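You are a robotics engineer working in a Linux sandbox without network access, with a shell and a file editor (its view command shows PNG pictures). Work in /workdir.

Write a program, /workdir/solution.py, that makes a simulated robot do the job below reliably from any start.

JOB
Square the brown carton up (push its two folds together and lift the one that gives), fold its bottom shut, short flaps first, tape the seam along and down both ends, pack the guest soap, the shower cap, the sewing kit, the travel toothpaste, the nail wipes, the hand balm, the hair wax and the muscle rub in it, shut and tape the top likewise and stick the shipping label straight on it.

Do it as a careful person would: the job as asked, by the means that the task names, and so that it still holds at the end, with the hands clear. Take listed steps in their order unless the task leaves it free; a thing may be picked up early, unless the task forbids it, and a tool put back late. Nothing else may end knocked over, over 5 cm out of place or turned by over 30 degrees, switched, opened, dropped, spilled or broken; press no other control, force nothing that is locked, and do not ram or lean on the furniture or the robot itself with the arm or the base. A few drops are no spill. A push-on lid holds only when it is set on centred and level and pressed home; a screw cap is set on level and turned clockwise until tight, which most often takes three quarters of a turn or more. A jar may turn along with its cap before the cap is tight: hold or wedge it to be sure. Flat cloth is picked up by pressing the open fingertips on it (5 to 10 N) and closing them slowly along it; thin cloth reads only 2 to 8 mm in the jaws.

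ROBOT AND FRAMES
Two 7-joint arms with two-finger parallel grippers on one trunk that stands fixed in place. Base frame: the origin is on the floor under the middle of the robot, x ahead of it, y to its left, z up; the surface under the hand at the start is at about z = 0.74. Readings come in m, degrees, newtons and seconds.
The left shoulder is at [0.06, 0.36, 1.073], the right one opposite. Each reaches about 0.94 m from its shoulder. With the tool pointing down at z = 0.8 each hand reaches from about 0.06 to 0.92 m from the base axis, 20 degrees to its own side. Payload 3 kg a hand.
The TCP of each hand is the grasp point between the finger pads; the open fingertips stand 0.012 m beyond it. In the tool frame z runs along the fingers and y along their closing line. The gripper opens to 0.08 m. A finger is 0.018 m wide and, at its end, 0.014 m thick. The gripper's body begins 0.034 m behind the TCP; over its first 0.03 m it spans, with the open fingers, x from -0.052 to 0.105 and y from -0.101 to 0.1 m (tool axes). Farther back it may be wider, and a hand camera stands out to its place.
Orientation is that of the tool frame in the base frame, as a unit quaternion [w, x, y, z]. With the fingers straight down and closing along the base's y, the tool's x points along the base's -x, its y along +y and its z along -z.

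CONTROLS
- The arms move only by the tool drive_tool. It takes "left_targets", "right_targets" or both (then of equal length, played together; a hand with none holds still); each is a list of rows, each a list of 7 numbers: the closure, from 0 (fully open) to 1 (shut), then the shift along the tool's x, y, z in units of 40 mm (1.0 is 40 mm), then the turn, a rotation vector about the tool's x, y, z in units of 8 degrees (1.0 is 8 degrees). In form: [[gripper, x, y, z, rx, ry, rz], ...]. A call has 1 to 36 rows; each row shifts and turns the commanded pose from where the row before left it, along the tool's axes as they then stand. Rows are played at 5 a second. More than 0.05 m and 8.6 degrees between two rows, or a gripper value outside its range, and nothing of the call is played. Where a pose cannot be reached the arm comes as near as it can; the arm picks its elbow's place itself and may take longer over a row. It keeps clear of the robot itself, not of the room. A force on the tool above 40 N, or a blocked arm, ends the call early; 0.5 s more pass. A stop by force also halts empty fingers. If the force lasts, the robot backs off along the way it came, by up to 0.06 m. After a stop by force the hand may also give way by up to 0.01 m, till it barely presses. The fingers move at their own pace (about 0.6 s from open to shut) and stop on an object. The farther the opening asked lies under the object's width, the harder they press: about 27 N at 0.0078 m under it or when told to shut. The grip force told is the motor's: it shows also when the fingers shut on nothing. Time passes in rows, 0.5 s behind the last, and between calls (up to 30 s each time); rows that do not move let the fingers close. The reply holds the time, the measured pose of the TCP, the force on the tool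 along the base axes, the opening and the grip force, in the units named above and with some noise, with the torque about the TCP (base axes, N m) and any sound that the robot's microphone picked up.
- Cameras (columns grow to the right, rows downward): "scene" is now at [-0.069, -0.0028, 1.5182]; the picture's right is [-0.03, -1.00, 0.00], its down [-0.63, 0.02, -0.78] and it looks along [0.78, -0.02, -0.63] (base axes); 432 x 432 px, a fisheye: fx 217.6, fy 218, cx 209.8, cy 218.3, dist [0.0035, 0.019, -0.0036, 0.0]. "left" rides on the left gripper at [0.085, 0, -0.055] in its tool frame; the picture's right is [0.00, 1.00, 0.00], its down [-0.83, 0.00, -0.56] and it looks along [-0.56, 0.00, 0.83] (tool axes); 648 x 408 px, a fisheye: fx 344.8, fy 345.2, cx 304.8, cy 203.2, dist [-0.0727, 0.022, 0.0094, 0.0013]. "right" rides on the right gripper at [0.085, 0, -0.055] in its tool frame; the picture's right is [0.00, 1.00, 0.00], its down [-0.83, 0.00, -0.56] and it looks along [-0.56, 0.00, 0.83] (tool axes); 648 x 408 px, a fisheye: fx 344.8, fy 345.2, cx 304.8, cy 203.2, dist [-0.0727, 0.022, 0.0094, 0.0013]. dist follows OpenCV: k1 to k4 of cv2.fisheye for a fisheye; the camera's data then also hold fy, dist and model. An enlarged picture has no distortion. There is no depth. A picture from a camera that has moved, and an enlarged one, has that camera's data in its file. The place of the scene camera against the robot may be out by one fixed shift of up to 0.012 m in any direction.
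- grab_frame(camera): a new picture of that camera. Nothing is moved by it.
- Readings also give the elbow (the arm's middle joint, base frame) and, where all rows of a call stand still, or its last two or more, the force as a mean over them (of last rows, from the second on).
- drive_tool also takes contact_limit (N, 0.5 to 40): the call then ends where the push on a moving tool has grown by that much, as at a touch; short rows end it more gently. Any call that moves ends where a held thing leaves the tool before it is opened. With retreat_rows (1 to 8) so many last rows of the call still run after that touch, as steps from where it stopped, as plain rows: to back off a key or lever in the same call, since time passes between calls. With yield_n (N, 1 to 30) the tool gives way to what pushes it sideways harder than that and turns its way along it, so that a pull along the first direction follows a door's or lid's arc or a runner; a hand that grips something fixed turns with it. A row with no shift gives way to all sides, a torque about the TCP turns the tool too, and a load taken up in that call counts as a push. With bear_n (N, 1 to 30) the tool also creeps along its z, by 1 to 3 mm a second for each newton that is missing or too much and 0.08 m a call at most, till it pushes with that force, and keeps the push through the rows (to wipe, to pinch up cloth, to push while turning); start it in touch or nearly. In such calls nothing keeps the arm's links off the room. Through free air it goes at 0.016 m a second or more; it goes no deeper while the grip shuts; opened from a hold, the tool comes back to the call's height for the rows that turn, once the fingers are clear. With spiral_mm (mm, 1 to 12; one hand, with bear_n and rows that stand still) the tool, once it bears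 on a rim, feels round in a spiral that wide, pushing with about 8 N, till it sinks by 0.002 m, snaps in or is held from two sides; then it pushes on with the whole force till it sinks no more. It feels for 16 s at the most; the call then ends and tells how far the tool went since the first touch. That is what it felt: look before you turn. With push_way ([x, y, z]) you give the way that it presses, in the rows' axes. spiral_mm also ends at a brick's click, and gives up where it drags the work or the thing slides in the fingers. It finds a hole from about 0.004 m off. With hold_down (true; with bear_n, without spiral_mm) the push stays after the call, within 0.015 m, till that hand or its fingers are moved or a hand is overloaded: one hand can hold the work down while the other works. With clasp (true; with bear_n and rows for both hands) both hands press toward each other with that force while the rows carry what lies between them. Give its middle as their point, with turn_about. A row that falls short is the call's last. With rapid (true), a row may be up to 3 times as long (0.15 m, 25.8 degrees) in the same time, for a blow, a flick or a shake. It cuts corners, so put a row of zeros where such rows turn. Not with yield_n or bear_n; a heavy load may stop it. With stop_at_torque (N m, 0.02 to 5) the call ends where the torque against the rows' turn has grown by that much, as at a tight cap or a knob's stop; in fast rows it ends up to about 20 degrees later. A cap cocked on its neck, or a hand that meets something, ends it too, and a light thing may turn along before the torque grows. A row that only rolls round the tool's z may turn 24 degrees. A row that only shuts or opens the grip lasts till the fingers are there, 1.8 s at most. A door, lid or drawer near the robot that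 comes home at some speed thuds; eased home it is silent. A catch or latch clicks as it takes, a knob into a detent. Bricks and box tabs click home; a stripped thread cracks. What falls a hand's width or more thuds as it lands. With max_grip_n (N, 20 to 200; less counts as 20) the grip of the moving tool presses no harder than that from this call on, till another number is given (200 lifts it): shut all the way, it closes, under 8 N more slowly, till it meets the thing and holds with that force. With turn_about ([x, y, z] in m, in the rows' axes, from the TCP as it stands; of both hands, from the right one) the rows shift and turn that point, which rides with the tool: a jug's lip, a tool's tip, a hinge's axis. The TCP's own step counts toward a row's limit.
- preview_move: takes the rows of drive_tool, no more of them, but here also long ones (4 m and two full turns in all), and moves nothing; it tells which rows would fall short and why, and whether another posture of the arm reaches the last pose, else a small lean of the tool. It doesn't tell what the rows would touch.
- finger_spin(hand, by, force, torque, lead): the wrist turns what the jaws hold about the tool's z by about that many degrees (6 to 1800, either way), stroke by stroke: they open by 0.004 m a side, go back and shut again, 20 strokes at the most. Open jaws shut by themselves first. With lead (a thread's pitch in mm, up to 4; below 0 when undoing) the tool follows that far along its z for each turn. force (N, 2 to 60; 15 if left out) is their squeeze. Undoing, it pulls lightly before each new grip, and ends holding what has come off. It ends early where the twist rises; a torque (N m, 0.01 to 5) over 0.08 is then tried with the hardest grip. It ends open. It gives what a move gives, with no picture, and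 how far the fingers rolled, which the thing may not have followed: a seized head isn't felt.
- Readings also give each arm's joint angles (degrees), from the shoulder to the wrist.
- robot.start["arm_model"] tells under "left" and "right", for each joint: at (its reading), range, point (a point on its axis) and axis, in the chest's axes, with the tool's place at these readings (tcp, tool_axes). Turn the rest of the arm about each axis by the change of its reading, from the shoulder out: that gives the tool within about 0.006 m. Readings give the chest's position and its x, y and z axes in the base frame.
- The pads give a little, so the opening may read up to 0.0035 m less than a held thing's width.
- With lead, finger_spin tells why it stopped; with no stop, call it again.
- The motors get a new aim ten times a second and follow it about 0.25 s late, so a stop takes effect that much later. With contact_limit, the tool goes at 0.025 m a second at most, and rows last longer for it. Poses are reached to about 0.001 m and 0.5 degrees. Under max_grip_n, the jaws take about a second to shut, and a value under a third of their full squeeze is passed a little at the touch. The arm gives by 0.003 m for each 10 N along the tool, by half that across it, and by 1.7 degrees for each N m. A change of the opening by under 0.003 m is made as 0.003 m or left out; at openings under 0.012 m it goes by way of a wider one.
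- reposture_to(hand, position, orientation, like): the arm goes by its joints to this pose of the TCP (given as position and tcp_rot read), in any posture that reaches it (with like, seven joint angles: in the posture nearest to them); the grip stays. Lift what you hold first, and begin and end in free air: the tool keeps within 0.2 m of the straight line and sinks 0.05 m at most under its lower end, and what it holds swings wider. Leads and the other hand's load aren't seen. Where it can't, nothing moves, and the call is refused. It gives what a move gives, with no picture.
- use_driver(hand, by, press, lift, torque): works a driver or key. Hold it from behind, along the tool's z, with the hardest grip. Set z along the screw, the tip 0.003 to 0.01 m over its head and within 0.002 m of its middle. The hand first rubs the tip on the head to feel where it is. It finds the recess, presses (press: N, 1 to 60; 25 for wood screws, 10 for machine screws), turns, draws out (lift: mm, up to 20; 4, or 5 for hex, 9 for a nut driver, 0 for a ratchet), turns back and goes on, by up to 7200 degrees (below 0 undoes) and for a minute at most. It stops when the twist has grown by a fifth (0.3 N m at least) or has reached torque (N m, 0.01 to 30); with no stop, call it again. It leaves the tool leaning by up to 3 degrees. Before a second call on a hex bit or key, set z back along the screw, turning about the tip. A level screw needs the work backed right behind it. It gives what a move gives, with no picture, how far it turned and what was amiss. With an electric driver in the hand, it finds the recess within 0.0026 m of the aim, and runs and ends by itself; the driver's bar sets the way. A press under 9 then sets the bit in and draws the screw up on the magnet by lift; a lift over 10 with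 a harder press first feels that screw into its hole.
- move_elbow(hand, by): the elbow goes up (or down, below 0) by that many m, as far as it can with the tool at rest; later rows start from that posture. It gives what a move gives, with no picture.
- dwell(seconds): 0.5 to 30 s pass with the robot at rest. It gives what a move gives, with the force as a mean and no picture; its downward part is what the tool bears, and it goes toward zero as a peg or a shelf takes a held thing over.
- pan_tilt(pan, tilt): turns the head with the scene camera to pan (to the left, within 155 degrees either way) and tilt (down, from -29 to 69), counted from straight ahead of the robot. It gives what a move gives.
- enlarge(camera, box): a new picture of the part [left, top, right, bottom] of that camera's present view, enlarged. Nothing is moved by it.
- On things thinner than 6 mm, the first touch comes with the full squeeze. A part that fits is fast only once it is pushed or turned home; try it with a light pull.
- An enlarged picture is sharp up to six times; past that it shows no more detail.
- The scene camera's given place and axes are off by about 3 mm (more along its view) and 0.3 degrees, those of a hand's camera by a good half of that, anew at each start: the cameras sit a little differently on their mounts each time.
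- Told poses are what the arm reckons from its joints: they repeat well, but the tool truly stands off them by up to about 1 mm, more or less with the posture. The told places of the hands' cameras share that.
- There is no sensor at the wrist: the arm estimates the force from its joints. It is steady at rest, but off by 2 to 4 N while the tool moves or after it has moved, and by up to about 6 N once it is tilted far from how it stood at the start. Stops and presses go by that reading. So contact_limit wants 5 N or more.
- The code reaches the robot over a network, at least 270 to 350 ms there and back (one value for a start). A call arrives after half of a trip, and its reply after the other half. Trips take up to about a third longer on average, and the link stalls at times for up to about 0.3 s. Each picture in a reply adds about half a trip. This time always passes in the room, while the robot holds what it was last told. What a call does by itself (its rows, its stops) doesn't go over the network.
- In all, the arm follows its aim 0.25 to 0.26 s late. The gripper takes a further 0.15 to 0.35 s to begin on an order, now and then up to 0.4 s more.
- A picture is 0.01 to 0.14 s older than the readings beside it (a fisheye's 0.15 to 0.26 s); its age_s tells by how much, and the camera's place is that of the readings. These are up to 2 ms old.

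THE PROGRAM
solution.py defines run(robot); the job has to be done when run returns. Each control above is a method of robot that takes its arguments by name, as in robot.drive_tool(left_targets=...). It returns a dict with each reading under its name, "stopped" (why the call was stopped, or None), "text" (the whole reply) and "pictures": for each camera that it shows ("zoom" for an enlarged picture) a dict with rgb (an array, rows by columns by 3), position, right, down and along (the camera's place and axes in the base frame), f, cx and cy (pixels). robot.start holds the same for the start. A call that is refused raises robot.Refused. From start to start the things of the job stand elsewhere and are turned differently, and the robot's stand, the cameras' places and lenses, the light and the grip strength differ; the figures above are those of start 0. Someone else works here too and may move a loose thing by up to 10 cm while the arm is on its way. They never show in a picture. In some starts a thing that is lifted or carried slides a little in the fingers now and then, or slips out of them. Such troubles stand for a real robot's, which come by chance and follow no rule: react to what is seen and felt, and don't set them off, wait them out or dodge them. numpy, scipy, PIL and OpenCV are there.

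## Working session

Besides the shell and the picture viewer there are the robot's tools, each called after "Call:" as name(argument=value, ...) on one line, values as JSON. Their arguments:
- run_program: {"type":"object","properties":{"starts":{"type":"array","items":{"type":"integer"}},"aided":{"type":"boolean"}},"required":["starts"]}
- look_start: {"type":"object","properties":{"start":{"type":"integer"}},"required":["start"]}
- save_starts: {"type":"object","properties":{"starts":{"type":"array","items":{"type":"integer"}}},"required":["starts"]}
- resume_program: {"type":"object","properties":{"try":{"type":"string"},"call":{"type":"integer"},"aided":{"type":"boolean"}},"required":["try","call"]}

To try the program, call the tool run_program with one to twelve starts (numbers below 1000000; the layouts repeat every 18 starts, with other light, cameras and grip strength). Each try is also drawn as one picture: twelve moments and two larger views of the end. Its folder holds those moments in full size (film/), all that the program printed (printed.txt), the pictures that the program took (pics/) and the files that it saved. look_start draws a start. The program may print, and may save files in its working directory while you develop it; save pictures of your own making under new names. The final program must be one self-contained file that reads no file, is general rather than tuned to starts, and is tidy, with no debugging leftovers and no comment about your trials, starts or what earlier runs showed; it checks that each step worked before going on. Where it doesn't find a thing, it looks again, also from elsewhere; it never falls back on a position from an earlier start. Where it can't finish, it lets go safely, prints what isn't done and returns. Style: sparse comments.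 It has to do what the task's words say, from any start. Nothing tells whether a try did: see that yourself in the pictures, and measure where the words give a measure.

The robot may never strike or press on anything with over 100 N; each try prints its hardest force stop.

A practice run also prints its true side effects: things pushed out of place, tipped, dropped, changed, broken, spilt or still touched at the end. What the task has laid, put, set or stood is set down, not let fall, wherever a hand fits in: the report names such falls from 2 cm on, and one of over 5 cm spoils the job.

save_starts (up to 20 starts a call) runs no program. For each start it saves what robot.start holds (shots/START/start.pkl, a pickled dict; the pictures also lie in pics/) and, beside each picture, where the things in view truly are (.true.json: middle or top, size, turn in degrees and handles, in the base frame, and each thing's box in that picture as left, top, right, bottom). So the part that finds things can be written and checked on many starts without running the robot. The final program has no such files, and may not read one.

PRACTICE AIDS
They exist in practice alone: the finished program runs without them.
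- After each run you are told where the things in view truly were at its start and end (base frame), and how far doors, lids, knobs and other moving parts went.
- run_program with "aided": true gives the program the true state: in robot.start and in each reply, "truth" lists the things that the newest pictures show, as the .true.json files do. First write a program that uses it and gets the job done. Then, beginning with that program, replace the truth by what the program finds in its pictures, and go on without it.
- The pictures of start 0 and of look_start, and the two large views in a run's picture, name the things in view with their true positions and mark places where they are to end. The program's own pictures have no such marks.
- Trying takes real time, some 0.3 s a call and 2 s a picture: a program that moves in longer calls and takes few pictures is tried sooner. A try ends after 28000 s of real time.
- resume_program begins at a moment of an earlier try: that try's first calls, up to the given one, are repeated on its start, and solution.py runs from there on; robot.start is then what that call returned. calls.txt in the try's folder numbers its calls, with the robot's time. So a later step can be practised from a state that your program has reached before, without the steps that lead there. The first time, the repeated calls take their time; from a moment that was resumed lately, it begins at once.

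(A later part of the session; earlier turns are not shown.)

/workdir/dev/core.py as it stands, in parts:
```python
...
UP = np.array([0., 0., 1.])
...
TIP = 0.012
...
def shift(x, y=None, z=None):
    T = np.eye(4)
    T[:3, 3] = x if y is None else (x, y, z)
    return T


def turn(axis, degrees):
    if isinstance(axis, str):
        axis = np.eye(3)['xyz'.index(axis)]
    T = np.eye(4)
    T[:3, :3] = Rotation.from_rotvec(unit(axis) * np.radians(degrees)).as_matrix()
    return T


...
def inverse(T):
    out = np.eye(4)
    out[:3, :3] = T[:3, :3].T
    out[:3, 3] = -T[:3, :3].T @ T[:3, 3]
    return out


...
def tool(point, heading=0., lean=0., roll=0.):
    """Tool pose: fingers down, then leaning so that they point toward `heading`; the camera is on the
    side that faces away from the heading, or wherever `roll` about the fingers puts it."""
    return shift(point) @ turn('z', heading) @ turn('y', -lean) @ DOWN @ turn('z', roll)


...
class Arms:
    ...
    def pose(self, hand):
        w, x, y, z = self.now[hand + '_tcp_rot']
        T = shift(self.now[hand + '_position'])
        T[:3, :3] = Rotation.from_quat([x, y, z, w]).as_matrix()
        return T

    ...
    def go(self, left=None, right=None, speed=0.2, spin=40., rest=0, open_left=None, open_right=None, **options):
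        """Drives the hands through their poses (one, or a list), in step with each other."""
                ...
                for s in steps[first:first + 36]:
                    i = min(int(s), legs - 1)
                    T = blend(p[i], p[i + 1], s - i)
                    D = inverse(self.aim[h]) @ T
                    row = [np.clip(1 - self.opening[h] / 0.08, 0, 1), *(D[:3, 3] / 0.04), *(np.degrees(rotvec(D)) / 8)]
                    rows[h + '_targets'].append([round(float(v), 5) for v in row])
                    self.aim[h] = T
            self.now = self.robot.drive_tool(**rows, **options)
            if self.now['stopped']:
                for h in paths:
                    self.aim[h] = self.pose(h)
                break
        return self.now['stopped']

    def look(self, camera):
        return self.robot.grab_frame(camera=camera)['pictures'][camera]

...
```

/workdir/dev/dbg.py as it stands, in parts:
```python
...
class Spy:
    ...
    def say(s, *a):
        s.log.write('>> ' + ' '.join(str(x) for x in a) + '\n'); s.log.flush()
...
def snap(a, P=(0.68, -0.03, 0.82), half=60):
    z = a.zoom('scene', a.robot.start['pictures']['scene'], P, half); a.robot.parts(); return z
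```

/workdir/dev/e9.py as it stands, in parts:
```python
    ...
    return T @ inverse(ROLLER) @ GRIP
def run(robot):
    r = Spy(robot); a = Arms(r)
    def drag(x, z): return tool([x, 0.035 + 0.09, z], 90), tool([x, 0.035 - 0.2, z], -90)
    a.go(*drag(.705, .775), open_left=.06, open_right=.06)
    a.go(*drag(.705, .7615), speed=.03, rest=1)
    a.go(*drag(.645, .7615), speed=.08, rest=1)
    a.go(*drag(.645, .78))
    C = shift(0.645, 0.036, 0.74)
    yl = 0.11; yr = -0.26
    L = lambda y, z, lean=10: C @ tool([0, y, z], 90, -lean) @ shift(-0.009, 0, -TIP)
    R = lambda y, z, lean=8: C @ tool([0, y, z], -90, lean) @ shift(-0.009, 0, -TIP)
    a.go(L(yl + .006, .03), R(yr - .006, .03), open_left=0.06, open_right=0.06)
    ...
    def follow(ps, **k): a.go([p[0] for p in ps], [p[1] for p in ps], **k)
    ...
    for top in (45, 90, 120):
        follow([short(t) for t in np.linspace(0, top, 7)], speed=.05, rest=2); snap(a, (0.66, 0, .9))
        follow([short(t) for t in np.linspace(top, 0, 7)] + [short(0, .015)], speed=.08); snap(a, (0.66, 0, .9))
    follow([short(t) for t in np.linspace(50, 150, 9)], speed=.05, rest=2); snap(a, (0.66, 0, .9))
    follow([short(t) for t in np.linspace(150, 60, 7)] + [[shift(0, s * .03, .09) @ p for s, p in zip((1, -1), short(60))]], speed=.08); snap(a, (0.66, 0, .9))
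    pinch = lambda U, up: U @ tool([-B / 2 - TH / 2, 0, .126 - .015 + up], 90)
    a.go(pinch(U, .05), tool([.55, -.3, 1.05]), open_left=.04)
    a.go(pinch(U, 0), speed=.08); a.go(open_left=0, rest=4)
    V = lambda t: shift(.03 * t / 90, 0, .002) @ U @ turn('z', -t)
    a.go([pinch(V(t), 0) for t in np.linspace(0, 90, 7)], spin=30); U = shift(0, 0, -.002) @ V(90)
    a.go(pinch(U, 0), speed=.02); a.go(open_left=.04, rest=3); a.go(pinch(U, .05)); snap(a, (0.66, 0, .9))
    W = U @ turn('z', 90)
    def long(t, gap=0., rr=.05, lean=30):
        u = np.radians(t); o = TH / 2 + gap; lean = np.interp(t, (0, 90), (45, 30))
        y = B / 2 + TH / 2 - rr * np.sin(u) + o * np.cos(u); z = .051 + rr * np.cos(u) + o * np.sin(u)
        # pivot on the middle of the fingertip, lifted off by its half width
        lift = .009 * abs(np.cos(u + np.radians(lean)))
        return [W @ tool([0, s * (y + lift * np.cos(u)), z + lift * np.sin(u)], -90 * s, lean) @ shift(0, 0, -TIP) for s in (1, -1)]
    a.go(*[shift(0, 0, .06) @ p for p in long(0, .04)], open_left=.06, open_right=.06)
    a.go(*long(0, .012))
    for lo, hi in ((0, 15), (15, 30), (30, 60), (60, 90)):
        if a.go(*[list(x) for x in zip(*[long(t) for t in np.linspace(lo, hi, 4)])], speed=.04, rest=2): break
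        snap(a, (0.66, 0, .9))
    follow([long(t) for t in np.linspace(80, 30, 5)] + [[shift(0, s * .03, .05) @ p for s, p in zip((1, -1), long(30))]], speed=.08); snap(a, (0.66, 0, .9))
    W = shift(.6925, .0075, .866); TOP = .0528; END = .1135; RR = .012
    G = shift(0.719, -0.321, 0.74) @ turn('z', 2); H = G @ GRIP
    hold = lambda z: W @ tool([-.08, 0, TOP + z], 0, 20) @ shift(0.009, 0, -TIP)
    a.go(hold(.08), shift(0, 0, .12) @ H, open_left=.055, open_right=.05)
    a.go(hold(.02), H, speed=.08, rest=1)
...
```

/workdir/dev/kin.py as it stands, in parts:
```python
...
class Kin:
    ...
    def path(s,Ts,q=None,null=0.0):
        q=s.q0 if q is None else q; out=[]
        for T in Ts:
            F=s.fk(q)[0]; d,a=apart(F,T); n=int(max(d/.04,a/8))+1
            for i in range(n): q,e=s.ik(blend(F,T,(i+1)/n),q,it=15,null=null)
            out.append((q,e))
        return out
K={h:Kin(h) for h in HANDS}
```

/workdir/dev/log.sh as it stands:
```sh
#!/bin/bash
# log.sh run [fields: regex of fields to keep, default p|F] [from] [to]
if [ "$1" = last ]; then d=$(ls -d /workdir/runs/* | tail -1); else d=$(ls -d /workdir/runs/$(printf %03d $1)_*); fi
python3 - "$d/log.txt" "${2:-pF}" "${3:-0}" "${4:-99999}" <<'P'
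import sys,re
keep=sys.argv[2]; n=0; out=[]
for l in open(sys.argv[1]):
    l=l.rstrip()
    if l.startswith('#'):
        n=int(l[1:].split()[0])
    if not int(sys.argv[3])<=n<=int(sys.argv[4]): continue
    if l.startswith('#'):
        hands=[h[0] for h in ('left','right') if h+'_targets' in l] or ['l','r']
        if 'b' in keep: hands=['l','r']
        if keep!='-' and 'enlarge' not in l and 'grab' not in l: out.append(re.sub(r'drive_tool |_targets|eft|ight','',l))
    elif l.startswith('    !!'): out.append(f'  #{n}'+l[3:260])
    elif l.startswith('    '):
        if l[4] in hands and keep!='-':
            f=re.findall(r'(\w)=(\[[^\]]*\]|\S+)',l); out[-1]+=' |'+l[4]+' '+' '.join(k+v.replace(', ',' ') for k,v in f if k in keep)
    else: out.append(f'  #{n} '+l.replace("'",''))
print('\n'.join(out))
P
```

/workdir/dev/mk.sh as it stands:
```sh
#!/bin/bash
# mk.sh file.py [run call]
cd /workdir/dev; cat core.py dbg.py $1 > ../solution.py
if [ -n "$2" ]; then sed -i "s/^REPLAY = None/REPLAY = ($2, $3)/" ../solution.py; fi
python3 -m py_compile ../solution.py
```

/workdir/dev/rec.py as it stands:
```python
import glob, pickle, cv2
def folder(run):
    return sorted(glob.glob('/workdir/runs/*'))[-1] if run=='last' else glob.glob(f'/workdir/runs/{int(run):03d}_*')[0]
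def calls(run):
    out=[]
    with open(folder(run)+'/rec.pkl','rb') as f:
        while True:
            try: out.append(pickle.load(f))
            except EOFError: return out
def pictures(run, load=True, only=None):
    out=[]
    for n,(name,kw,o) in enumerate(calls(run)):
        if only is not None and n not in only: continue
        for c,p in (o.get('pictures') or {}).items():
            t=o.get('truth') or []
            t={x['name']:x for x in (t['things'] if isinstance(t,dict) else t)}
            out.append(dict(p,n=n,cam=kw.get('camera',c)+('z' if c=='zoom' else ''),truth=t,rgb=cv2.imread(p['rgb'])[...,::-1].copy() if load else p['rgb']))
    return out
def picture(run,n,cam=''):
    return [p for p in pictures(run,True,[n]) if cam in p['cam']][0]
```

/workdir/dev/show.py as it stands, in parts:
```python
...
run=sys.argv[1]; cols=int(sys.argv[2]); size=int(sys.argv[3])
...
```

```bash
cd /workdir/dev; cat > /tmp/k.py <<'E'
import sys; sys.path.insert(0,'/workdir/dev')
from kin import *
np.set_printoptions(precision=0,suppress=True,linewidth=200)
ROLLER = shift(0.1415, -0.0505, 0.029)
def gun_at(point, travel, phi):
    t = np.array([np.cos(np.radians(travel)), np.sin(np.radians(travel)), 0]); c, s = np.cos(np.radians(phi)), np.sin(np.radians(phi))
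    T = shift(point); T[:3, 0] = -c * UP - s * t; T[:3, 1] = -c * t + s * UP; T[:3, 2] = np.cross(T[:3, 0], T[:3, 1])
    return T @ inverse(ROLLER)
print(K['right'].rng.T)
for lean in (0,20,35,45):
  GRIP = tool([-0.042, -0.0175, 0.032], 0, lean)
  for cx,cy,top in ((.64,0,.919),(.68,0,.919),(.68,0,.846)):
    G=shift(.72,-.339,.74)
    Q=lambda x,z,phi: gun_at([cx+x,cy,top+z],180,phi)@GRIP
    Ts=[G@GRIP,shift(0,0,.25)@G@GRIP,Q(.15,.05,0),Q(.15,-.065,0),Q(.12,0,0),Q(0,.01,30),Q(-.12,.01,60),Q(-.125,-.06,65),Q(-.125,-.06,30)]
    out=K['right'].path(Ts,null=.05)
    print(lean,cx,top,' '.join(f'{e[0]*1000:.0f}/{e[1]:.0f}' for q,e in out)); print('   ',out[0][0],out[3][0],out[7][0])
E
python3 /tmp/k.py; ./log.sh 24 pF 60 72
```

```text
[[-164.  -99. -164.    6. -164.  -33. -209.]
 [ 164.   99.  164.  174.  164.  179.  119.]]
0 0.64 0.919 0/0 0/0 0/0 0/0 0/0 0/0 0/0 0/0 0/0
    [  1.  39.  -1. 110.   1.  31.  -0.] [ 2. 62. 22. 54. 78. 71. 66.] [-11.   5.  39. 156. 116.  78. -48.]
0 0.68 0.919 0/0 0/0 13/1 11/0 0/0 0/0 0/0 0/0 0/0
    [  1.  39.  -1. 110.   1.  31.  -0.] [-5. 92. 87. 32.  3. 63. 87.] [-63.  98.  77. 157.   9.  -5.   0.]
0 0.68 0.846 0/0 0/0 11/1 17/1 0/0 0/0 0/0 11/3 0/0
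    [  1.  39.  -1. 110.   1.  31.  -0.] [-5. 96. 86. 31.  4. 63. 81.] [-63.  99.  69. 152.  17.  -1. -16.]
20 0.64 0.919 0/0 0/0 0/0 0/0 0/0 0/0 0/0 0/0 0/0
    [ -0.  38.   0. 123.  -3.  -1.   3.] [ 6. 57. 17. 54. 61. 65. 77.] [  4.  -7.  36. 162. 144.  64. -49.]
20 0.68 0.919 0/0 0/0 24/2 13/1 0/0 1567/159 538/108 556/90 479/69
    [ -0.  38.   0. 123.  -3.  -1.   3.] [ 0. 83. 67. 24.  3. 67. 96.] [-164.  -86.   88.    6.   78.   70.  119.]
20 0.68 0.846 0/0 0/0 16/1 14/1 34/4 1557/171 580/167 575/169 500/173
    [ -0.  38.   0. 123.  -3.  -1.   3.] [ 2. 88. 64. 23.  6. 66. 91.] [-164.  -99.  164.    6.  125.  -33. -209.]
35 0.64 0.919 0/0 0/0 3/0 0/0 0/0 0/0 0/0 5/2 0/0
    [  7.  42.  -9. 127. -12. -24.  15.] [ 2. 59. 29. 50. 32. 62. 92.] [-16. -23.  69. 162. 164.  53. -41.]
35 0.68 0.919 0/0 0/0 39/2 20/1 1/0 0/0 71/18 129/33 0/0
    [  7.  42.  -9. 127. -12. -24.  15.] [  1.  74.  52.  31.   3.  67. 102.] [-38.  67.  74. 167.  -5. -33.  43.]
35 0.68 0.846 0/0 0/0 25/2 17/1 0/0 371/71 920/83 1024/69 1084/101
    [  7.  42.  -9. 127. -12. -24.  15.] [ 5. 82. 51. 23.  3. 67. 98.] [ 164.   99.    6.    6.  -90.   92. -209.]
45 0.64 0.919 27/7 0/0 15/1 0/0 407/54 1031/77 996/74 990/64 936/70
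    [ 16.  49. -19. 127. -12. -33.  21.] [ 14.  77.  26.  10.  17.  80. 105.] [164.  55.  93.   6.  94. 128. 119.]
45 0.68 0.919 27/7 0/0 49/3 28/2 12/1 386/146 189/163 199/165 282/151
    [ 16.  49. -19. 127. -12. -33.  21.] [  8.  74.  42.  21.   2.  74. 106.] [ 79.  99.   5.   6. -67. 145.  45.]
45 0.68 0.846 27/7 0/0 34/2 23/1 1/0 0/0 134/34 204/52 0/0
    [ 16.  49. -19. 127. -12. -33.  21.] [  8.  80.  41.  20.   3.  70. 102.] [-22.  58.  58. 169.  -5. -33.  57.]
#60 t=102.5 l=10 r=10 |l p[0.6619 0.1725 1.0332] F[0.5 1.7 -0.5] |r p[0.6619 -0.157 1.0329] F[-0.9 -0.3 0.2]
  #61 >> {left B: 89.6, right B: 89.8, left wall: 89.0, right wall: 89.0, front B: 0.0, back B: 0.1} {carton: ([0.585, 0.011, 0.866], -90.0, 90)}
#62 t=106.8 l=12 r=12 |l p[0.5859 0.0079 1.0255] F[0.6 2.3 1.1] |r p[0.5505 -0.2992 1.0486] F[-0.7 1.2 -0.6]
#63 t=108.5 l=4 |l p[0.5854 0.007 0.9759] F[-0.3 3.0 0.9]
#64 t=110.8 l=5 |l p[0.5854 0.0071 0.9756] F[-0.7 3.4 0.6]
#65 t=115.5 l=19 |l p[0.6924 0.0845 0.9777] F[-1.4 2.4 -0.1]
#66 t=116.6 l=1 |l p[0.6922 0.0841 0.9756] F[1.0 2.2 -0.2]
#67 t=118.7 l=4 |l p[0.6922 0.0842 0.9757] F[0.6 2.0 -0.5]
#68 t=120.0 l=2 |l p[0.6922 0.0844 1.0252] F[0.2 1.6 0.1]
  #69 >> {front B: -0.1, left B: 89.5, right B: 89.8, back B: 0.1, right wall: 87.4} {carton: ([0.696, 0.084, 0.866], -180.0, 90)}
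#70 t=124.2 l=13 r=13 |l p[0.6917 0.1407 1.0344] F[0.0 0.8 -2.0] |r p[0.6926 -0.1248 1.035] F[-0.3 -1.0 0.0]
#71 t=125.7 l=2 r=2 |l p[0.6919 0.1127 0.9739] F[-0.6 1.8 -3.0] |r p[0.6929 -0.0974 0.9738] F[-0.1 0.2 1.8]
#72 t=127.7 l=6 r=6 |l p[0.6931 0.0884 0.9753] F[-0.3 5.8 -1.3] |r p[0.6936 -0.0724 0.9761] F[0.2 -4.1 1.9]
```

```bash
cd /workdir/dev; python3 - <<'E'
s=open('core.py').read()
s=s.replace("""            if self.now['stopped']:
                for h in paths:
                    self.aim[h] = self.pose(h)
                break
        return self.now['stopped']""","""            why = self.now['stopped'] or ('reach' if 'out of reach' in self.now['text'] else None)
            if why:
                for h in paths:
                    self.aim[h] = self.pose(h)
                return why""")
open('core.py','w').write(s)
s=open('e9.py').read()
s=s.replace("shift(.03 * t / 90, 0, .002)","shift(-.022 * t / 90, 0, .002)")
s=s[:s.index("    for lo, hi in ((0, 15), (15, 30)")]
s+='''    follow([long(t) for t in np.linspace(0, 90, 10)], speed=.05, rest=1)
    follow([long(t) for t in np.linspace(80, 30, 5)] + [[shift(0, s * .03, .05) @ p for s, p in zip((1, -1), long(30))]], speed=.08); snap(a, (0.66, 0, .9))
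    W = shift(U[0, 3], U[1, 3], .866); TOP = .0528; END = .1135; RR = .012
    r.say(W[:3, 3], r.truth.get('tape gun'))
    G = shift(0.720, -0.339, 0.74) @ turn('z', 3); H = G @ GRIP
    hold = lambda z: W @ tool([-.08, 0, TOP + z], 0, 20) @ shift(0.009, 0, -TIP)
    a.go(hold(.08), shift(0, 0, .12) @ H, open_left=.055, open_right=.05)
    a.look('right')
    a.go(hold(.02), H, speed=.08, rest=1)
    a.go(hold(-.003), speed=.03, rest=2); snap(a, (0.69, 0, .9))
    a.go(open_right=0, rest=3)
    a.go(right=shift(0, 0, .25) @ H, speed=.12)
    Q = lambda x, z, phi: W @ gun_at([x, 0, z], 180, phi)
    def see(): snap(a, (0.72, 0, .92), 45); a.look('right')
    a.go(right=shift(0, -.15, 0) @ Q(END + .04, TOP + .05, 0))
    a.go(right=[Q(END + .04, TOP + .05, 0), Q(END + .04, TOP - .065, 0)], speed=.1)
    a.go(right=Q(END + RR + .004, TOP - .065, 0), speed=.05, rest=3); see()
    a.go(right=Q(END + RR - .007, TOP - .065, 0), speed=.02, rest=3); see()
    a.go(right=Q(END + RR - .007, TOP - .02, 0), speed=.03, rest=3); see()
    corner = lambda t, p: Q(END + (RR - .007) * np.cos(np.radians(t)), TOP + (RR - p) * np.sin(np.radians(t)), 0)
    a.go(right=[corner(t, .006) for t in (0, 30, 60, 90)], speed=.03, rest=3); see()
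    a.go(right=Q(.05, TOP + RR - .008, 0), speed=.04, rest=3); see()
'''
open('e10.py','w').write(s)
E
./mk.sh e10.py 24 64
```

```text
(no output)
```

Call:
resume_program(try="024_start35", call=64, aided=true)

```text
start 35: the program ran to its end; ended at 174 s after 34 calls; force stops 0; side effects: parcel back bottom is still touched; parcel front bottom is still touched; parcel gun is still touched; picture: runs/026_start35/film.png
truly, at the start (base frame, m): brown carton middle [0.705, 0.035, 0.742], turned -90.0 degrees; guest soap middle [0.786, 0.293, 0.753], turned 46.0 degrees; brown carton inside top [0.66, 0.035, 0.818], turned -90.0 degrees; shower cap middle [0.806, 0.185, 0.752], turned -95.0 degrees; sewing kit middle [0.642, 0.292, 0.751], turned -176.0 degrees; travel toothpaste middle [0.894, 0.299, 0.753], turned -99.0 degrees; nail wipes middle [0.886, 0.202, 0.755], turned 52.0 degrees; hand balm middle [0.763, 0.405, 0.758], turned -5.0 degrees; hair wax middle [0.552, 0.387, 0.758], turned 160.0 degrees; muscle rub middle [0.693, 0.42, 0.758], turned 9.0 degrees; shipping label middle [0.795, -0.455, 0.815], turned -90.0 degrees; brown carton back wall middle [0.705, -0.115, 0.751], turned to 178.0 degrees (shut 90.0, open 0.0); brown carton back bottom flap middle [0.616, -0.115, 0.751], turned to 0.0 degrees (shut 90.0, open 0.0); brown carton back top flap middle [0.794, -0.115, 0.751], turned to 0.0 degrees (shut 90.0, open 0.0); red tape gun middle [0.719, -0.321, 0.769], turned 2.0 degrees; brown carton front bottom flap middle [0.616, 0.035, 0.742], turned to 0.0 degrees (shut 90.0, open 0.0)
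truly, at the end (base frame, m): brown carton middle [0.644, 0.084, 0.866], turned 180.0 degrees; guest soap middle [0.786, 0.293, 0.753], turned 46.0 degrees; brown carton inside top [0.643, 0.007, 0.911], turned 180.0 degrees; shower cap middle [0.806, 0.185, 0.752], turned -95.0 degrees; sewing kit middle [0.642, 0.292, 0.751], turned -176.0 degrees; travel toothpaste middle [0.894, 0.299, 0.753], turned -99.0 degrees; nail wipes middle [0.886, 0.202, 0.755], turned 52.0 degrees; hand balm middle [0.763, 0.405, 0.758], turned -5.0 degrees; hair wax middle [0.552, 0.387, 0.758], turned 160.0 degrees; muscle rub middle [0.693, 0.42, 0.758], turned 9.0 degrees; shipping label middle [0.795, -0.455, 0.815], turned -90.0 degrees; brown carton right bottom flap middle [0.566, 0.006, 0.913], turned to 90.2 degrees (shut 90.0, open 0.0); brown carton right wall middle [0.528, 0.008, 0.866], turned to 87.5 degrees (shut 90.0, open 0.0); red tape gun middle [0.759, 0.008, 1.073], turned 0.0 degrees; brown carton back bottom flap middle [0.637, -0.031, 0.917], turned to 90.3 degrees (shut 90.0, open 0.0); brown carton front bottom flap middle [0.643, 0.046, 0.917], turned to 90.3 degrees (shut 90.0, open 0.0)
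truly, parts that move: brown carton back wall turns from 90 (shut) to 0 (open) degrees: 178 at the start, 92.6 to 178 on the way, 92.6 at the end; brown carton back bottom flap turns from 90 (shut) to 0 (open) degrees: 0 at the start, 0 to 90.3 on the way, 90.3 at the end; brown carton back top flap turns from 90 (shut) to 0 (open) degrees: 0 at the start, 0 to 0 on the way, 0 at the end; brown carton front bottom flap turns from 90 (shut) to 0 (open) degrees: 0 at the start, -0.6 to 90.3 on the way, 90.3 at the end; brown carton right bottom flap turns from 90 (shut) to 0 (open) degrees: 65.4 at the start, 65.4 to 163.9 on the way, 90.2 at the end; brown carton left bottom flap turns from 90 (shut) to 0 (open) degrees: 68 at the start, 68 to 163.1 on the way, 89.5 at the end; brown carton left wall turns from 90 (shut) to 0 (open) degrees: 89.5 at the start, 89 to 89.5 on the way, 89 at the end; brown carton right wall turns from 90 (shut) to 0 (open) degrees: 89.5 at the start, 87.4 to 89.5 on the way, 87.5 at the end
```

```bash
cd /workdir; dev/log.sh last pFwb 74; python3 dev/show.py last 4 380 79-200
```

```text
  #74 >> {back B: 42.9, front B: 43.2, back wall: 92.6, right B: 89.7, left B: 89.5} {carton: ([0.644, 0.084, 0.866], 180.0, 90)}
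  #74 >> [0.64  0.008 0.866] None
#75 t=135.7 l=12 r=12 |l p[0.548 0.0067 1.0061] F[0.9 3.3 0.4] w0.055 |r p[0.6786 -0.3583 0.8909] F[0.6 0.4 -1.4] w0.0499
#77 t=138.9 l=9 r=9 |l p[0.5481 0.0064 0.9503] F[-1.4 2.2 8.8] w0.055 |r p[0.679 -0.3583 0.771] F[-0.6 -0.1 0.0] w0.0499
#78 t=141.1 l=6 |l p[0.5479 0.0049 0.9331] F[-0.5 2.6 18.6] w0.0541 |r p[0.6788 -0.3582 0.7711] F[-0.6 -0.2 -0.2] w0.0499
  #79 >> {right B: 90.2, right wall: 87.4, back B: 90.3, front B: 90.3} {carton: ([0.644, 0.084, 0.866], 180.0, 90)}
#80 t=143.8 r=4 |l p[0.5479 0.0049 0.9331] F[-0.2 2.5 18.3] w0.0541 |r p[0.6788 -0.3583 0.7713] F[0.5 -0.9 0.5] w0.0219
#81 t=146.9 r=11 |l p[0.5479 0.0049 0.933] F[0.2 2.8 18.4] w0.0541 |r p[0.6785 -0.3581 1.0205] F[-0.1 0.2 -4.7] w0.0219
#82 t=151.1 r=16 |l p[0.5478 0.0051 0.9331] F[0.1 2.5 18.6] w0.0543 |r p[0.8266 -0.1456 1.151] F[1.5 -0.1 -3.9] w0.0219
#83 t=155.0 r=14 |l p[0.5478 0.005 0.933] F[0.7 3.0 19.2] w0.0544 |r p[0.828 0.0054 1.0366] F[1.7 0.4 -3.2] w0.0219
#84 t=157.1 r=6 |l p[0.5478 0.005 0.933] F[0.2 3.4 19.7] w0.0544 |r p[0.803 0.0055 1.0365] F[1.4 -0.6 -4.0] w0.0219
  #85 >> {right B: 90.2, right wall: 87.4, back B: 90.3, front B: 90.3} {carton: ([0.644, 0.084, 0.866], 180.0, 90)}
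#87 t=160.4 r=6 |l p[0.5476 0.005 0.933] F[-0.7 3.6 19.9] w0.0544 |r p[0.794 0.0052 1.0369] F[6.1 -2.1 -3.5] w0.0219
  #88 >> {right B: 90.2, right wall: 87.4, back B: 90.3, front B: 90.3} {carton: ([0.644, 0.084, 0.867], 180.0, 90)}
#90 t=164.7 r=11 |l p[0.5471 0.0051 0.933] F[-2.0 3.8 20.1] w0.0544 |r p[0.794 0.0053 1.0819] F[3.6 -1.5 -5.4] w0.0219
  #90 !! heard: rip
  #91 >> {right B: 90.2, right wall: 87.4, back B: 90.3, front B: 90.3} {carton: ([0.643, 0.084, 0.867], 180.0, 90)}
#93 t=168.4 r=9 |l p[0.5475 0.0051 0.9329] F[-0.2 3.8 19.3] w0.0544 |r p[0.7889 0.005 1.1086] F[5.4 -1.1 -2.7] w0.0219
  #93 !! heard: rip
  #94 >> {right B: 90.2, right wall: 87.4, back B: 90.3, front B: 90.3} {carton: ([0.644, 0.084, 0.866], 180.0, 90)}
#96 t=172.6 r=11 |l p[0.5476 0.0052 0.9329] F[-0.6 3.5 19.5] w0.0544 |r p[0.7267 0.0048 1.1097] F[10.2 -1.4 2.4] w0.0283
  #97 >> {right B: 90.2, right wall: 87.5, back B: 90.3, front B: 90.3} {carton: ([0.644, 0.084, 0.866], 180.0, 90)}
11
```

View /tmp/a.png

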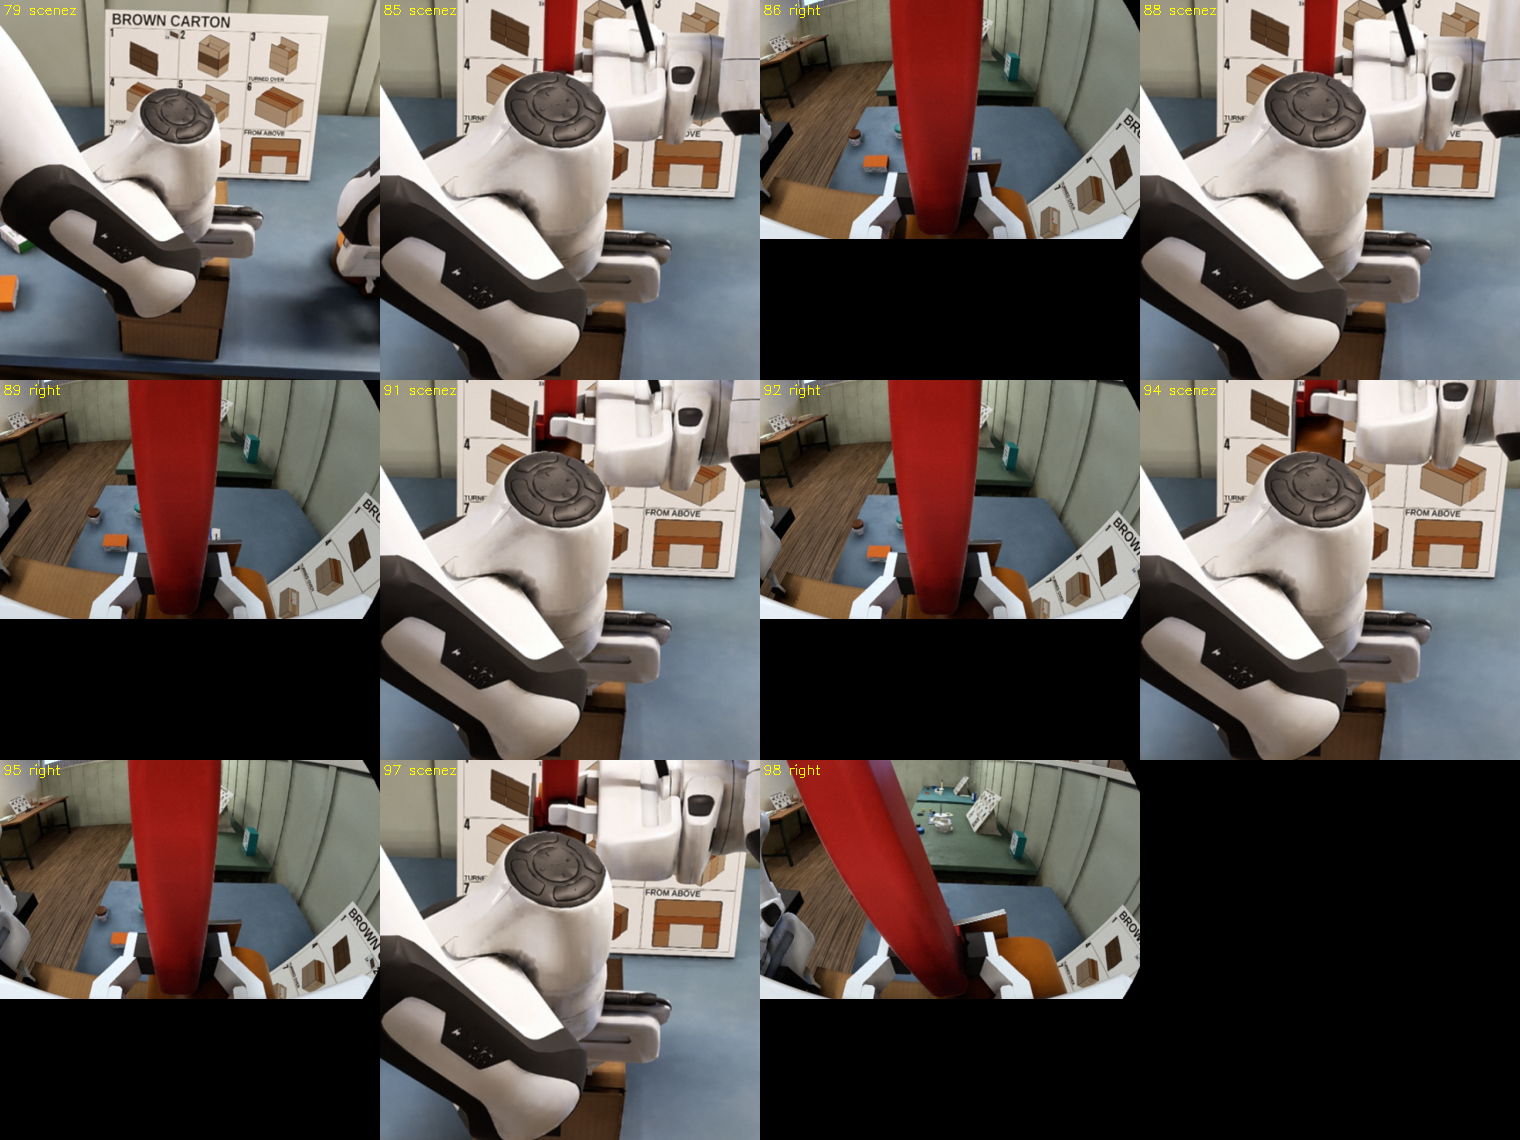

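```bash
cd /workdir/dev
python3 - <<'E'
s=open('e10.py').read()
s=s[:s.index("    hold = lambda z")]
s+='''    hold = lambda z: W @ tool([-.065, 0, TOP + z], -45, 35) @ shift(0.009, 0, -TIP)
    side = lambda z: W @ tool([0, .05, TOP + z], -90, 40) @ shift(0.009, 0, -TIP)
    a.go(hold(.08), shift(0, 0, .12) @ H, open_left=.07, open_right=.05)
    a.go(hold(.02), H, speed=.08, rest=1)
    a.go(hold(-.003), speed=.03, rest=2); snap(a, (0.64, 0, .9))
    a.go(open_right=0, rest=3)
    a.go(right=shift(0, 0, .25) @ H, speed=.12)
    Q = lambda x, z, phi: W @ gun_at([x, 0, z], 180, phi)
    def see(): snap(a, (0.66, 0, .94), 50); a.look('left')
    a.go(right=shift(0, -.15, 0) @ Q(END + .04, TOP + .05, 0))
    a.go(right=[Q(END + .04, TOP + .05, 0), Q(END + .04, TOP - .065, 0)], speed=.1)
    a.go(right=Q(END + RR + .004, TOP - .065, 0), speed=.05)
    a.go(right=Q(END + RR - .007, TOP - .065, 0), speed=.02, rest=3)
    a.go(right=Q(END + RR - .007, TOP, 0), speed=.03, rest=3)
    a.go(right=[Q(END + RR - .007, TOP + RR, 0), Q(END - .002, TOP + RR + .001, 0)], speed=.03, rest=3); see()
    a.go(right=[Q(END - .008, TOP + RR + .001, 0), Q(END - .015, TOP + RR - .004, 0)], speed=.03, rest=3)
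    a.go(right=Q(END - .04, TOP + RR - .004, 0), speed=.03, rest=3); see()
    a.go([hold(.02), side(.02)]); a.go(side(-.003), speed=.03, rest=2); see()
    a.go(right=Q(0, TOP + RR - .004, 5), speed=.04, rest=3); see()
    a.go(right=Q(-END + .015, TOP + RR - .004, 10), speed=.04, rest=3); see()
    a.go(right=[Q(-END + .015 - .015 * k, TOP + RR - .004, 10 + 50 * k) for k in np.linspace(0, 1, 6)], speed=.08, spin=20, rest=3); see()
    a.go(right=[Q(-END - (RR - .002) * np.sin(u), TOP + (RR - .004) * np.cos(u), 60) for u in np.radians([0, 30, 60, 90])], speed=.03, rest=3)
    a.go(right=[Q(-END - RR + .005, TOP - .015, 60), Q(-END - RR + .005, TOP - .07, 60)], speed=.03, rest=3); see()
    for phi in (50, 42, 36, 30):
        a.go(right=Q(-END - RR + .005, TOP - .07, phi), speed=.05, spin=15, rest=3); see()
    a.go(right=Q(-END - RR - .03, TOP - .07, 30), speed=.03, rest=3); see()
    a.go(right=Q(-END - RR - .06, TOP - .03, 30), speed=.03, rest=3); see()
'''
open('e11.py','w').write(s)
E
./mk.sh e11.py 26 74
```

```text
(no output)
```

Call:
resume_program(try="026_start35", call=74, aided=true)

```text
start 35: the program ran to its end; ended at 221 s after 53 calls; force stops 2, the hardest at 45 N; side effects: parcel gun is still touched; picture: runs/027_start35/film.png
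truly, at the start (base frame, m): brown carton middle [0.705, 0.035, 0.742], turned -90.0 degrees; guest soap middle [0.786, 0.293, 0.753], turned 46.0 degrees; brown carton inside top [0.66, 0.035, 0.818], turned -90.0 degrees; shower cap middle [0.806, 0.185, 0.752], turned -95.0 degrees; sewing kit middle [0.642, 0.292, 0.751], turned -176.0 degrees; travel toothpaste middle [0.894, 0.299, 0.753], turned -99.0 degrees; nail wipes middle [0.886, 0.202, 0.755], turned 52.0 degrees; hand balm middle [0.763, 0.405, 0.758], turned -5.0 degrees; hair wax middle [0.552, 0.387, 0.758], turned 160.0 degrees; muscle rub middle [0.693, 0.42, 0.758], turned 9.0 degrees; shipping label middle [0.795, -0.455, 0.815], turned -90.0 degrees; brown carton back wall middle [0.705, -0.115, 0.751], turned to 178.0 degrees (shut 90.0, open 0.0); brown carton back bottom flap middle [0.616, -0.115, 0.751], turned to 0.0 degrees (shut 90.0, open 0.0); brown carton back top flap middle [0.794, -0.115, 0.751], turned to 0.0 degrees (shut 90.0, open 0.0); red tape gun middle [0.719, -0.321, 0.769], turned 2.0 degrees; brown carton front bottom flap middle [0.616, 0.035, 0.742], turned to 0.0 degrees (shut 90.0, open 0.0)
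truly, at the end (base frame, m): brown carton middle [0.58, 0.1, 0.155], turned 12.0 degrees; guest soap middle [0.786, 0.293, 0.753], turned 46.0 degrees; shower cap middle [0.806, 0.185, 0.752], turned -95.0 degrees; sewing kit middle [0.642, 0.292, 0.751], turned -176.0 degrees; travel toothpaste middle [0.894, 0.299, 0.753], turned -99.0 degrees; nail wipes middle [0.886, 0.202, 0.755], turned 52.0 degrees; hand balm middle [0.763, 0.405, 0.758], turned -5.0 degrees; hair wax middle [0.552, 0.387, 0.758], turned 160.0 degrees; muscle rub middle [0.693, 0.42, 0.758], turned 9.0 degrees; shipping label middle [0.795, -0.455, 0.815], turned -90.0 degrees; red tape gun middle [0.442, -0.006, 1.007], turned -34.0 degrees
truly, parts that move: brown carton back wall turns from 90 (shut) to 0 (open) degrees: 178 at the start, 92.6 to 178 on the way, 92.6 at the end; brown carton back bottom flap turns from 90 (shut) to 0 (open) degrees: 0 at the start, 0 to 85.6 on the way, 45.9 at the end; brown carton back top flap turns from 90 (shut) to 0 (open) degrees: 0 at the start, 0 to 1 on the way, 1 at the end; brown carton front bottom flap turns from 90 (shut) to 0 (open) degrees: 0 at the start, -0.6 to 85.9 on the way, 48.8 at the end; brown carton left bottom flap turns from 90 (shut) to 0 (open) degrees: 89.5 at the start, 89.5 to 89.6 on the way, 89.5 at the end; brown carton right bottom flap turns from 90 (shut) to 0 (open) degrees: 89.8 at the start, 89.1 to 89.8 on the way, 89.1 at the end; brown carton right wall turns from 90 (shut) to 0 (open) degrees: 88 at the start, 87.4 to 88 on the way, 87.4 at the end; brown carton right top flap turns from 90 (shut) to 0 (open) degrees: 0.7 at the start, 0.7 to 0.7 on the way, 0.7 at the end
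```

```bash
cd /workdir; dev/log.sh last pFw 75 | grep -v '>>'; python3 dev/show.py last 5 310 scenez | tail -1;  python3 dev/show.py last 5 310 $(grep -h 'enlarge' runs/027*/log.txt | sed 's/#//' | awk '$1>74{print $1}')
```

```text
#75 t=135.8 l=12 r=12 |l p[0.5654 0.0174 1.0017] F[0.7 4.0 -0.8] w0.0701 |r p[0.6791 -0.3581 0.8913] F[0.3 0.3 -0.6] w0.0499
#76 t=138.5 l=9 r=9 |l p[0.5655 0.0185 0.9466] F[0.8 4.0 8.4] w0.0699 |r p[0.6793 -0.3576 0.7709] F[-1.3 -0.3 0.7] w0.0499
#77 t=140.3 l=6 |l p[0.5654 0.019 0.9446] F[-1.2 4.0 5.6] w0.0701
  #77 !! stopped in row 5 (left hand): the force on the tool passed its limit at 45 N (the readings are from after the stop); the commanded pose is now the measured one
#79 t=143.0 r=4 |r p[0.6784 -0.3576 0.7715] F[-1.1 0.2 0.0] w0.0219
#80 t=146.1 r=11 |r p[0.6787 -0.3583 1.0209] F[1.0 -0.6 -4.0] w0.0219
#81 t=150.3 r=16 |r p[0.8272 -0.1444 1.1502] F[0.5 0.5 -3.3] w0.0219
#82 t=153.9 r=14 |r p[0.8269 0.0063 1.0365] F[-1.3 -0.1 -2.8] w0.0219
#83 t=155.4 r=3 |r p[0.8026 0.0056 1.035] F[0.9 0.7 -4.4] w0.0219
#84 t=157.5 r=6 |r p[0.7928 0.0058 1.0369] F[6.5 -0.4 -3.3] w0.0219
#85 t=161.2 r=14 |r p[0.7935 0.0056 1.1021] F[3.8 -0.1 -3.7] w0.0221
  #85 !! heard: rip, rip
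#86 t=163.7 r=8 |r p[0.7857 0.0057 1.1138] F[5.1 -0.2 -3.8] w0.0219
#89 t=167.0 r=6 |r p[0.7742 0.0052 1.1118] F[9.4 -0.2 1.3] w0.0225
#90 t=169.6 r=8 |r p[0.7487 0.0056 1.1143] F[8.6 -0.5 5.6] w0.025
#93 t=173.1 l=7 |l p[0.6395 0.0741 0.9459] F[-14.3 8.2 14.6] w0.0706
#94 t=174.6 l=6 |l p[0.6394 0.0738 0.9439] F[-3.7 2.9 1.1] w0.0709
  #94 !! stopped in row 4 (left hand): the force on the tool passed its limit at 45 N (the readings are from after the stop); the commanded pose is now the measured one
#97 t=179.7 r=15 |r p[0.6613 0.0027 1.1057] F[-0.3 -0.4 -4.2] w0.0221
  #97 !! heard: snap
#100 t=185.3 r=18 |r p[0.5461 0.0037 1.1015] F[3.1 0.4 -3.7] w0.0219
#103 t=191.1 r=19 |r p[0.3924 0.0049 1.0268] F[-0.3 0.4 -4.0] w0.0219
#106 t=194.3 r=6 |r p[0.3823 0.0044 1.0181] F[0.6 -0.3 -3.0] w0.0219
#107 t=198.4 r=16 |r p[0.3895 0.0038 0.9479] F[0.0 1.5 -2.7] w0.0219
#110 t=201.9 r=7 |r p[0.4116 0.0037 0.9719] F[-0.5 -0.4 -4.9] w0.0219
#113 t=205.2 r=6 |r p[0.4317 0.0039 0.9884] F[-1.4 0.2 -5.6] w0.0219
#116 t=208.5 r=6 |r p[0.4481 0.0038 0.9986] F[-0.7 0.0 -5.6] w0.0219
#119 t=211.7 r=6 |r p[0.4661 0.0032 1.0078] F[0.7 0.4 -5.1] w0.0219
#122 t=215.5 r=9 |r p[0.4311 0.0041 1.0051] F[1.9 1.6 -4.8] w0.0219
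#125 t=220.0 r=12 |r p[0.3985 0.0048 1.0429] F[1.1 1.0 -3.9] w0.0219
39
14
```

View /tmp/a.png

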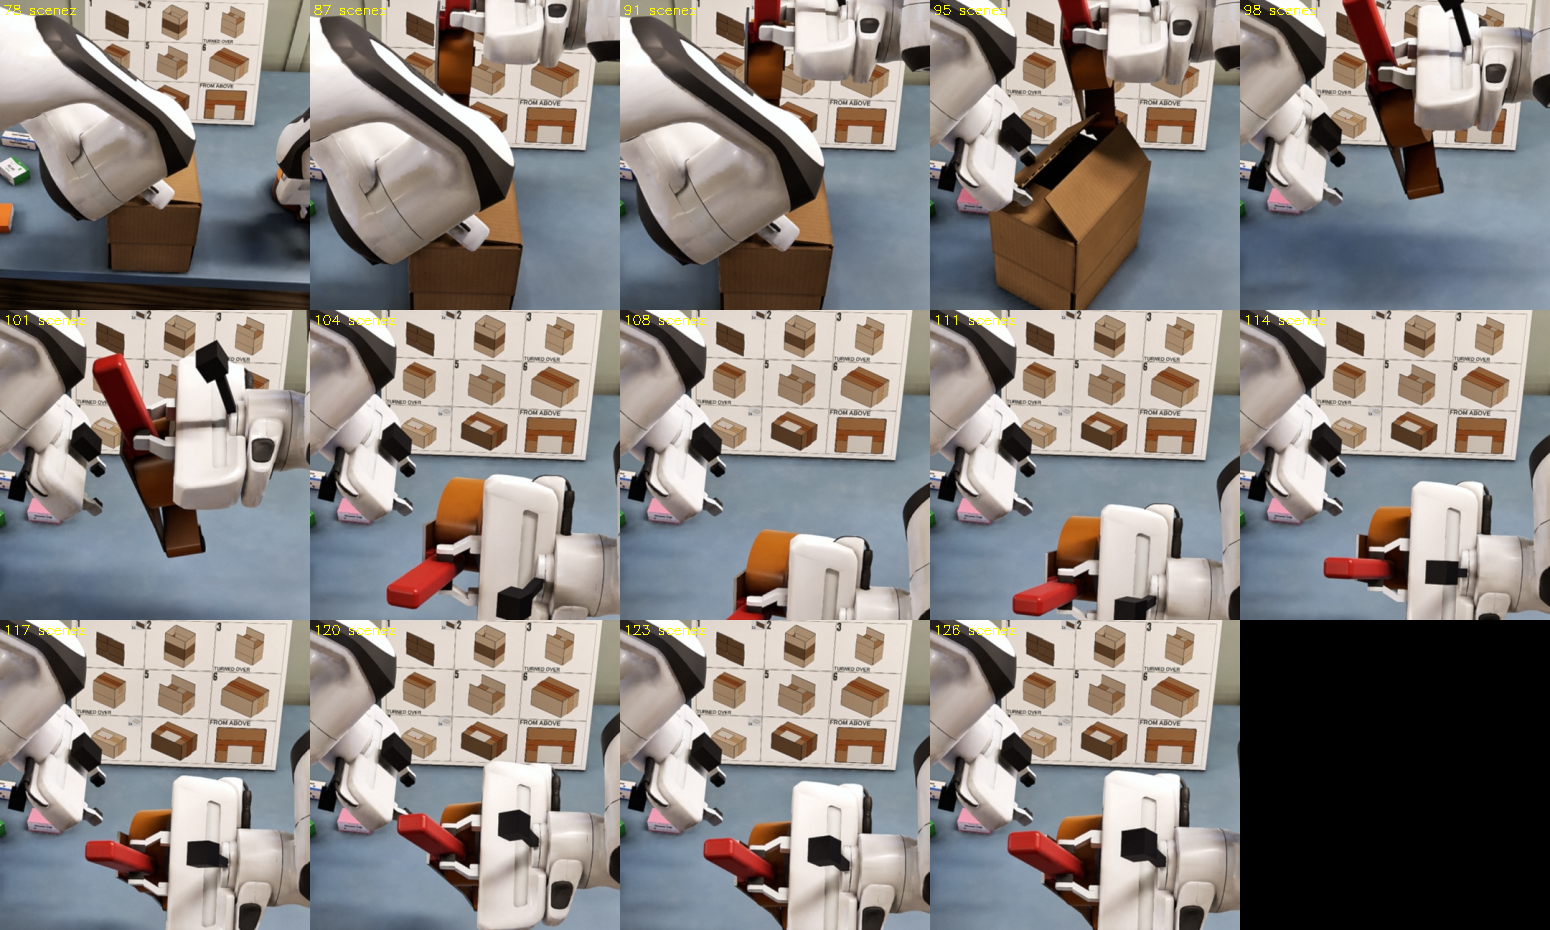

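```bash
cd /workdir/dev; python3 - <<'E'
s=open('e11.py').read()
s=s.replace("""    hold = lambda z: W @ tool([-.065, 0, TOP + z], -45, 35) @ shift(0.009, 0, -TIP)
""","""    hold = lambda z: W @ tool([-.08, 0, TOP + z], 0, 20) @ shift(0.009, 0, -TIP)
    go0 = a.go
    def go(*p, **k):
        if go0(*p, **k): snap(a, (0.64, 0, .9)); a.look('left'); a.look('right'); raise SystemExit
    a.go = go
""")
s=s.replace("""    a.go(hold(.02), H, speed=.08, rest=1)
    a.go(hold(-.003), speed=.03, rest=2)""","""    a.go(hold(.035), H, speed=.08, rest=1)
    a.go(hold(.015), speed=.05, open_left=.058)
    a.go(hold(-.003), speed=.03, rest=2, open_left=.05)""")
s=s.replace("def run(robot):","def run(robot):\n    try: job(robot)\n    except SystemExit: pass\ndef job(robot):")
open('e11.py','w').write(s)
E
./mk.sh e11.py 26 74
cat > v.sh <<'E'
#!/bin/bash
# v.sh from cols size cam : pictures of the last run from a call on
d=$(ls -d /workdir/runs/* | tail -1)
python3 /workdir/dev/show.py last $2 $3 $(grep -hE "(enlarge|grab_frame).*camera=(${4:-.})" $d/log.txt | sed 's/#//' | awk -v f=$1 -v t=${5:-99999} '$1>=f && $1<=t{print $1}')
E
chmod +x v.sh
```

```text
(no output)
```

Call:
resume_program(try="026_start35", call=74, aided=true)

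```text
start 35: the program ran to its end; ended at 226 s after 54 calls; force stops 0; side effects: parcel front bottom is still touched; parcel gun is still touched; picture: runs/028_start35/film.png
truly, at the start (base frame, m): brown carton middle [0.705, 0.035, 0.742], turned -90.0 degrees; guest soap middle [0.786, 0.293, 0.753], turned 46.0 degrees; brown carton inside top [0.66, 0.035, 0.818], turned -90.0 degrees; shower cap middle [0.806, 0.185, 0.752], turned -95.0 degrees; sewing kit middle [0.642, 0.292, 0.751], turned -176.0 degrees; travel toothpaste middle [0.894, 0.299, 0.753], turned -99.0 degrees; nail wipes middle [0.886, 0.202, 0.755], turned 52.0 degrees; hand balm middle [0.763, 0.405, 0.758], turned -5.0 degrees; hair wax middle [0.552, 0.387, 0.758], turned 160.0 degrees; muscle rub middle [0.693, 0.42, 0.758], turned 9.0 degrees; shipping label middle [0.795, -0.455, 0.815], turned -90.0 degrees; brown carton back wall middle [0.705, -0.115, 0.751], turned to 178.0 degrees (shut 90.0, open 0.0); brown carton back bottom flap middle [0.616, -0.115, 0.751], turned to 0.0 degrees (shut 90.0, open 0.0); brown carton back top flap middle [0.794, -0.115, 0.751], turned to 0.0 degrees (shut 90.0, open 0.0); red tape gun middle [0.719, -0.321, 0.769], turned 2.0 degrees; brown carton front bottom flap middle [0.616, 0.035, 0.742], turned to 0.0 degrees (shut 90.0, open 0.0)
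truly, at the end (base frame, m): brown carton middle [0.648, 0.086, 0.866], turned -179.0 degrees; guest soap middle [0.786, 0.293, 0.753], turned 46.0 degrees; shower cap middle [0.806, 0.185, 0.752], turned -95.0 degrees; sewing kit middle [0.642, 0.292, 0.751], turned -176.0 degrees; travel toothpaste middle [0.894, 0.299, 0.753], turned -99.0 degrees; hand balm middle [0.763, 0.405, 0.758], turned -5.0 degrees; hair wax middle [0.552, 0.387, 0.758], turned 160.0 degrees; muscle rub middle [0.693, 0.42, 0.758], turned 9.0 degrees; brown carton front bottom flap middle [0.648, 0.048, 0.917], turned to 90.3 degrees (shut 90.0, open 0.0); red tape gun middle [0.428, 0.009, 1.034], turned -3.0 degrees; brown carton right bottom flap middle [0.573, 0.007, 0.913], turned to 90.0 degrees (shut 90.0, open 0.0); brown carton back bottom flap middle [0.644, -0.03, 0.917], turned to 90.2 degrees (shut 90.0, open 0.0); brown carton right wall middle [0.534, 0.007, 0.866], turned to 87.7 degrees (shut 90.0, open 0.0); brown carton left wall middle [0.758, 0.01, 0.866], turned to 87.7 degrees (shut 90.0, open 0.0); brown carton front top flap middle [0.648, 0.085, 0.777], turned to 1.6 degrees (shut 90.0, open 0.0); brown carton right top flap middle [0.534, 0.007, 0.781], turned to 0.0 degrees (shut 90.0, open 0.0)
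truly, parts that move: brown carton back wall turns from 90 (shut) to 0 (open) degrees: 178 at the start, 92.6 to 178 on the way, 92.6 at the end; brown carton back bottom flap turns from 90 (shut) to 0 (open) degrees: 0 at the start, 0 to 90.3 on the way, 90.2 at the end; brown carton back top flap turns from 90 (shut) to 0 (open) degrees: 0 at the start, 0 to 0 on the way, 0 at the end; brown carton front bottom flap turns from 90 (shut) to 0 (open) degrees: 0 at the start, 0 to 90.3 on the way, 90.3 at the end; brown carton right bottom flap turns from 90 (shut) to 0 (open) degrees: 89.7 at the start, 89.7 to 90 on the way, 90 at the end; brown carton left bottom flap turns from 90 (shut) to 0 (open) degrees: 89.5 at the start, 89.5 to 90 on the way, 90 at the end; brown carton right wall turns from 90 (shut) to 0 (open) degrees: 87.4 at the start, 87.4 to 87.7 on the way, 87.7 at the end; brown carton left wall turns from 90 (shut) to 0 (open) degrees: 87.7 at the start, 87.7 to 87.7 on the way, 87.7 at the end
```

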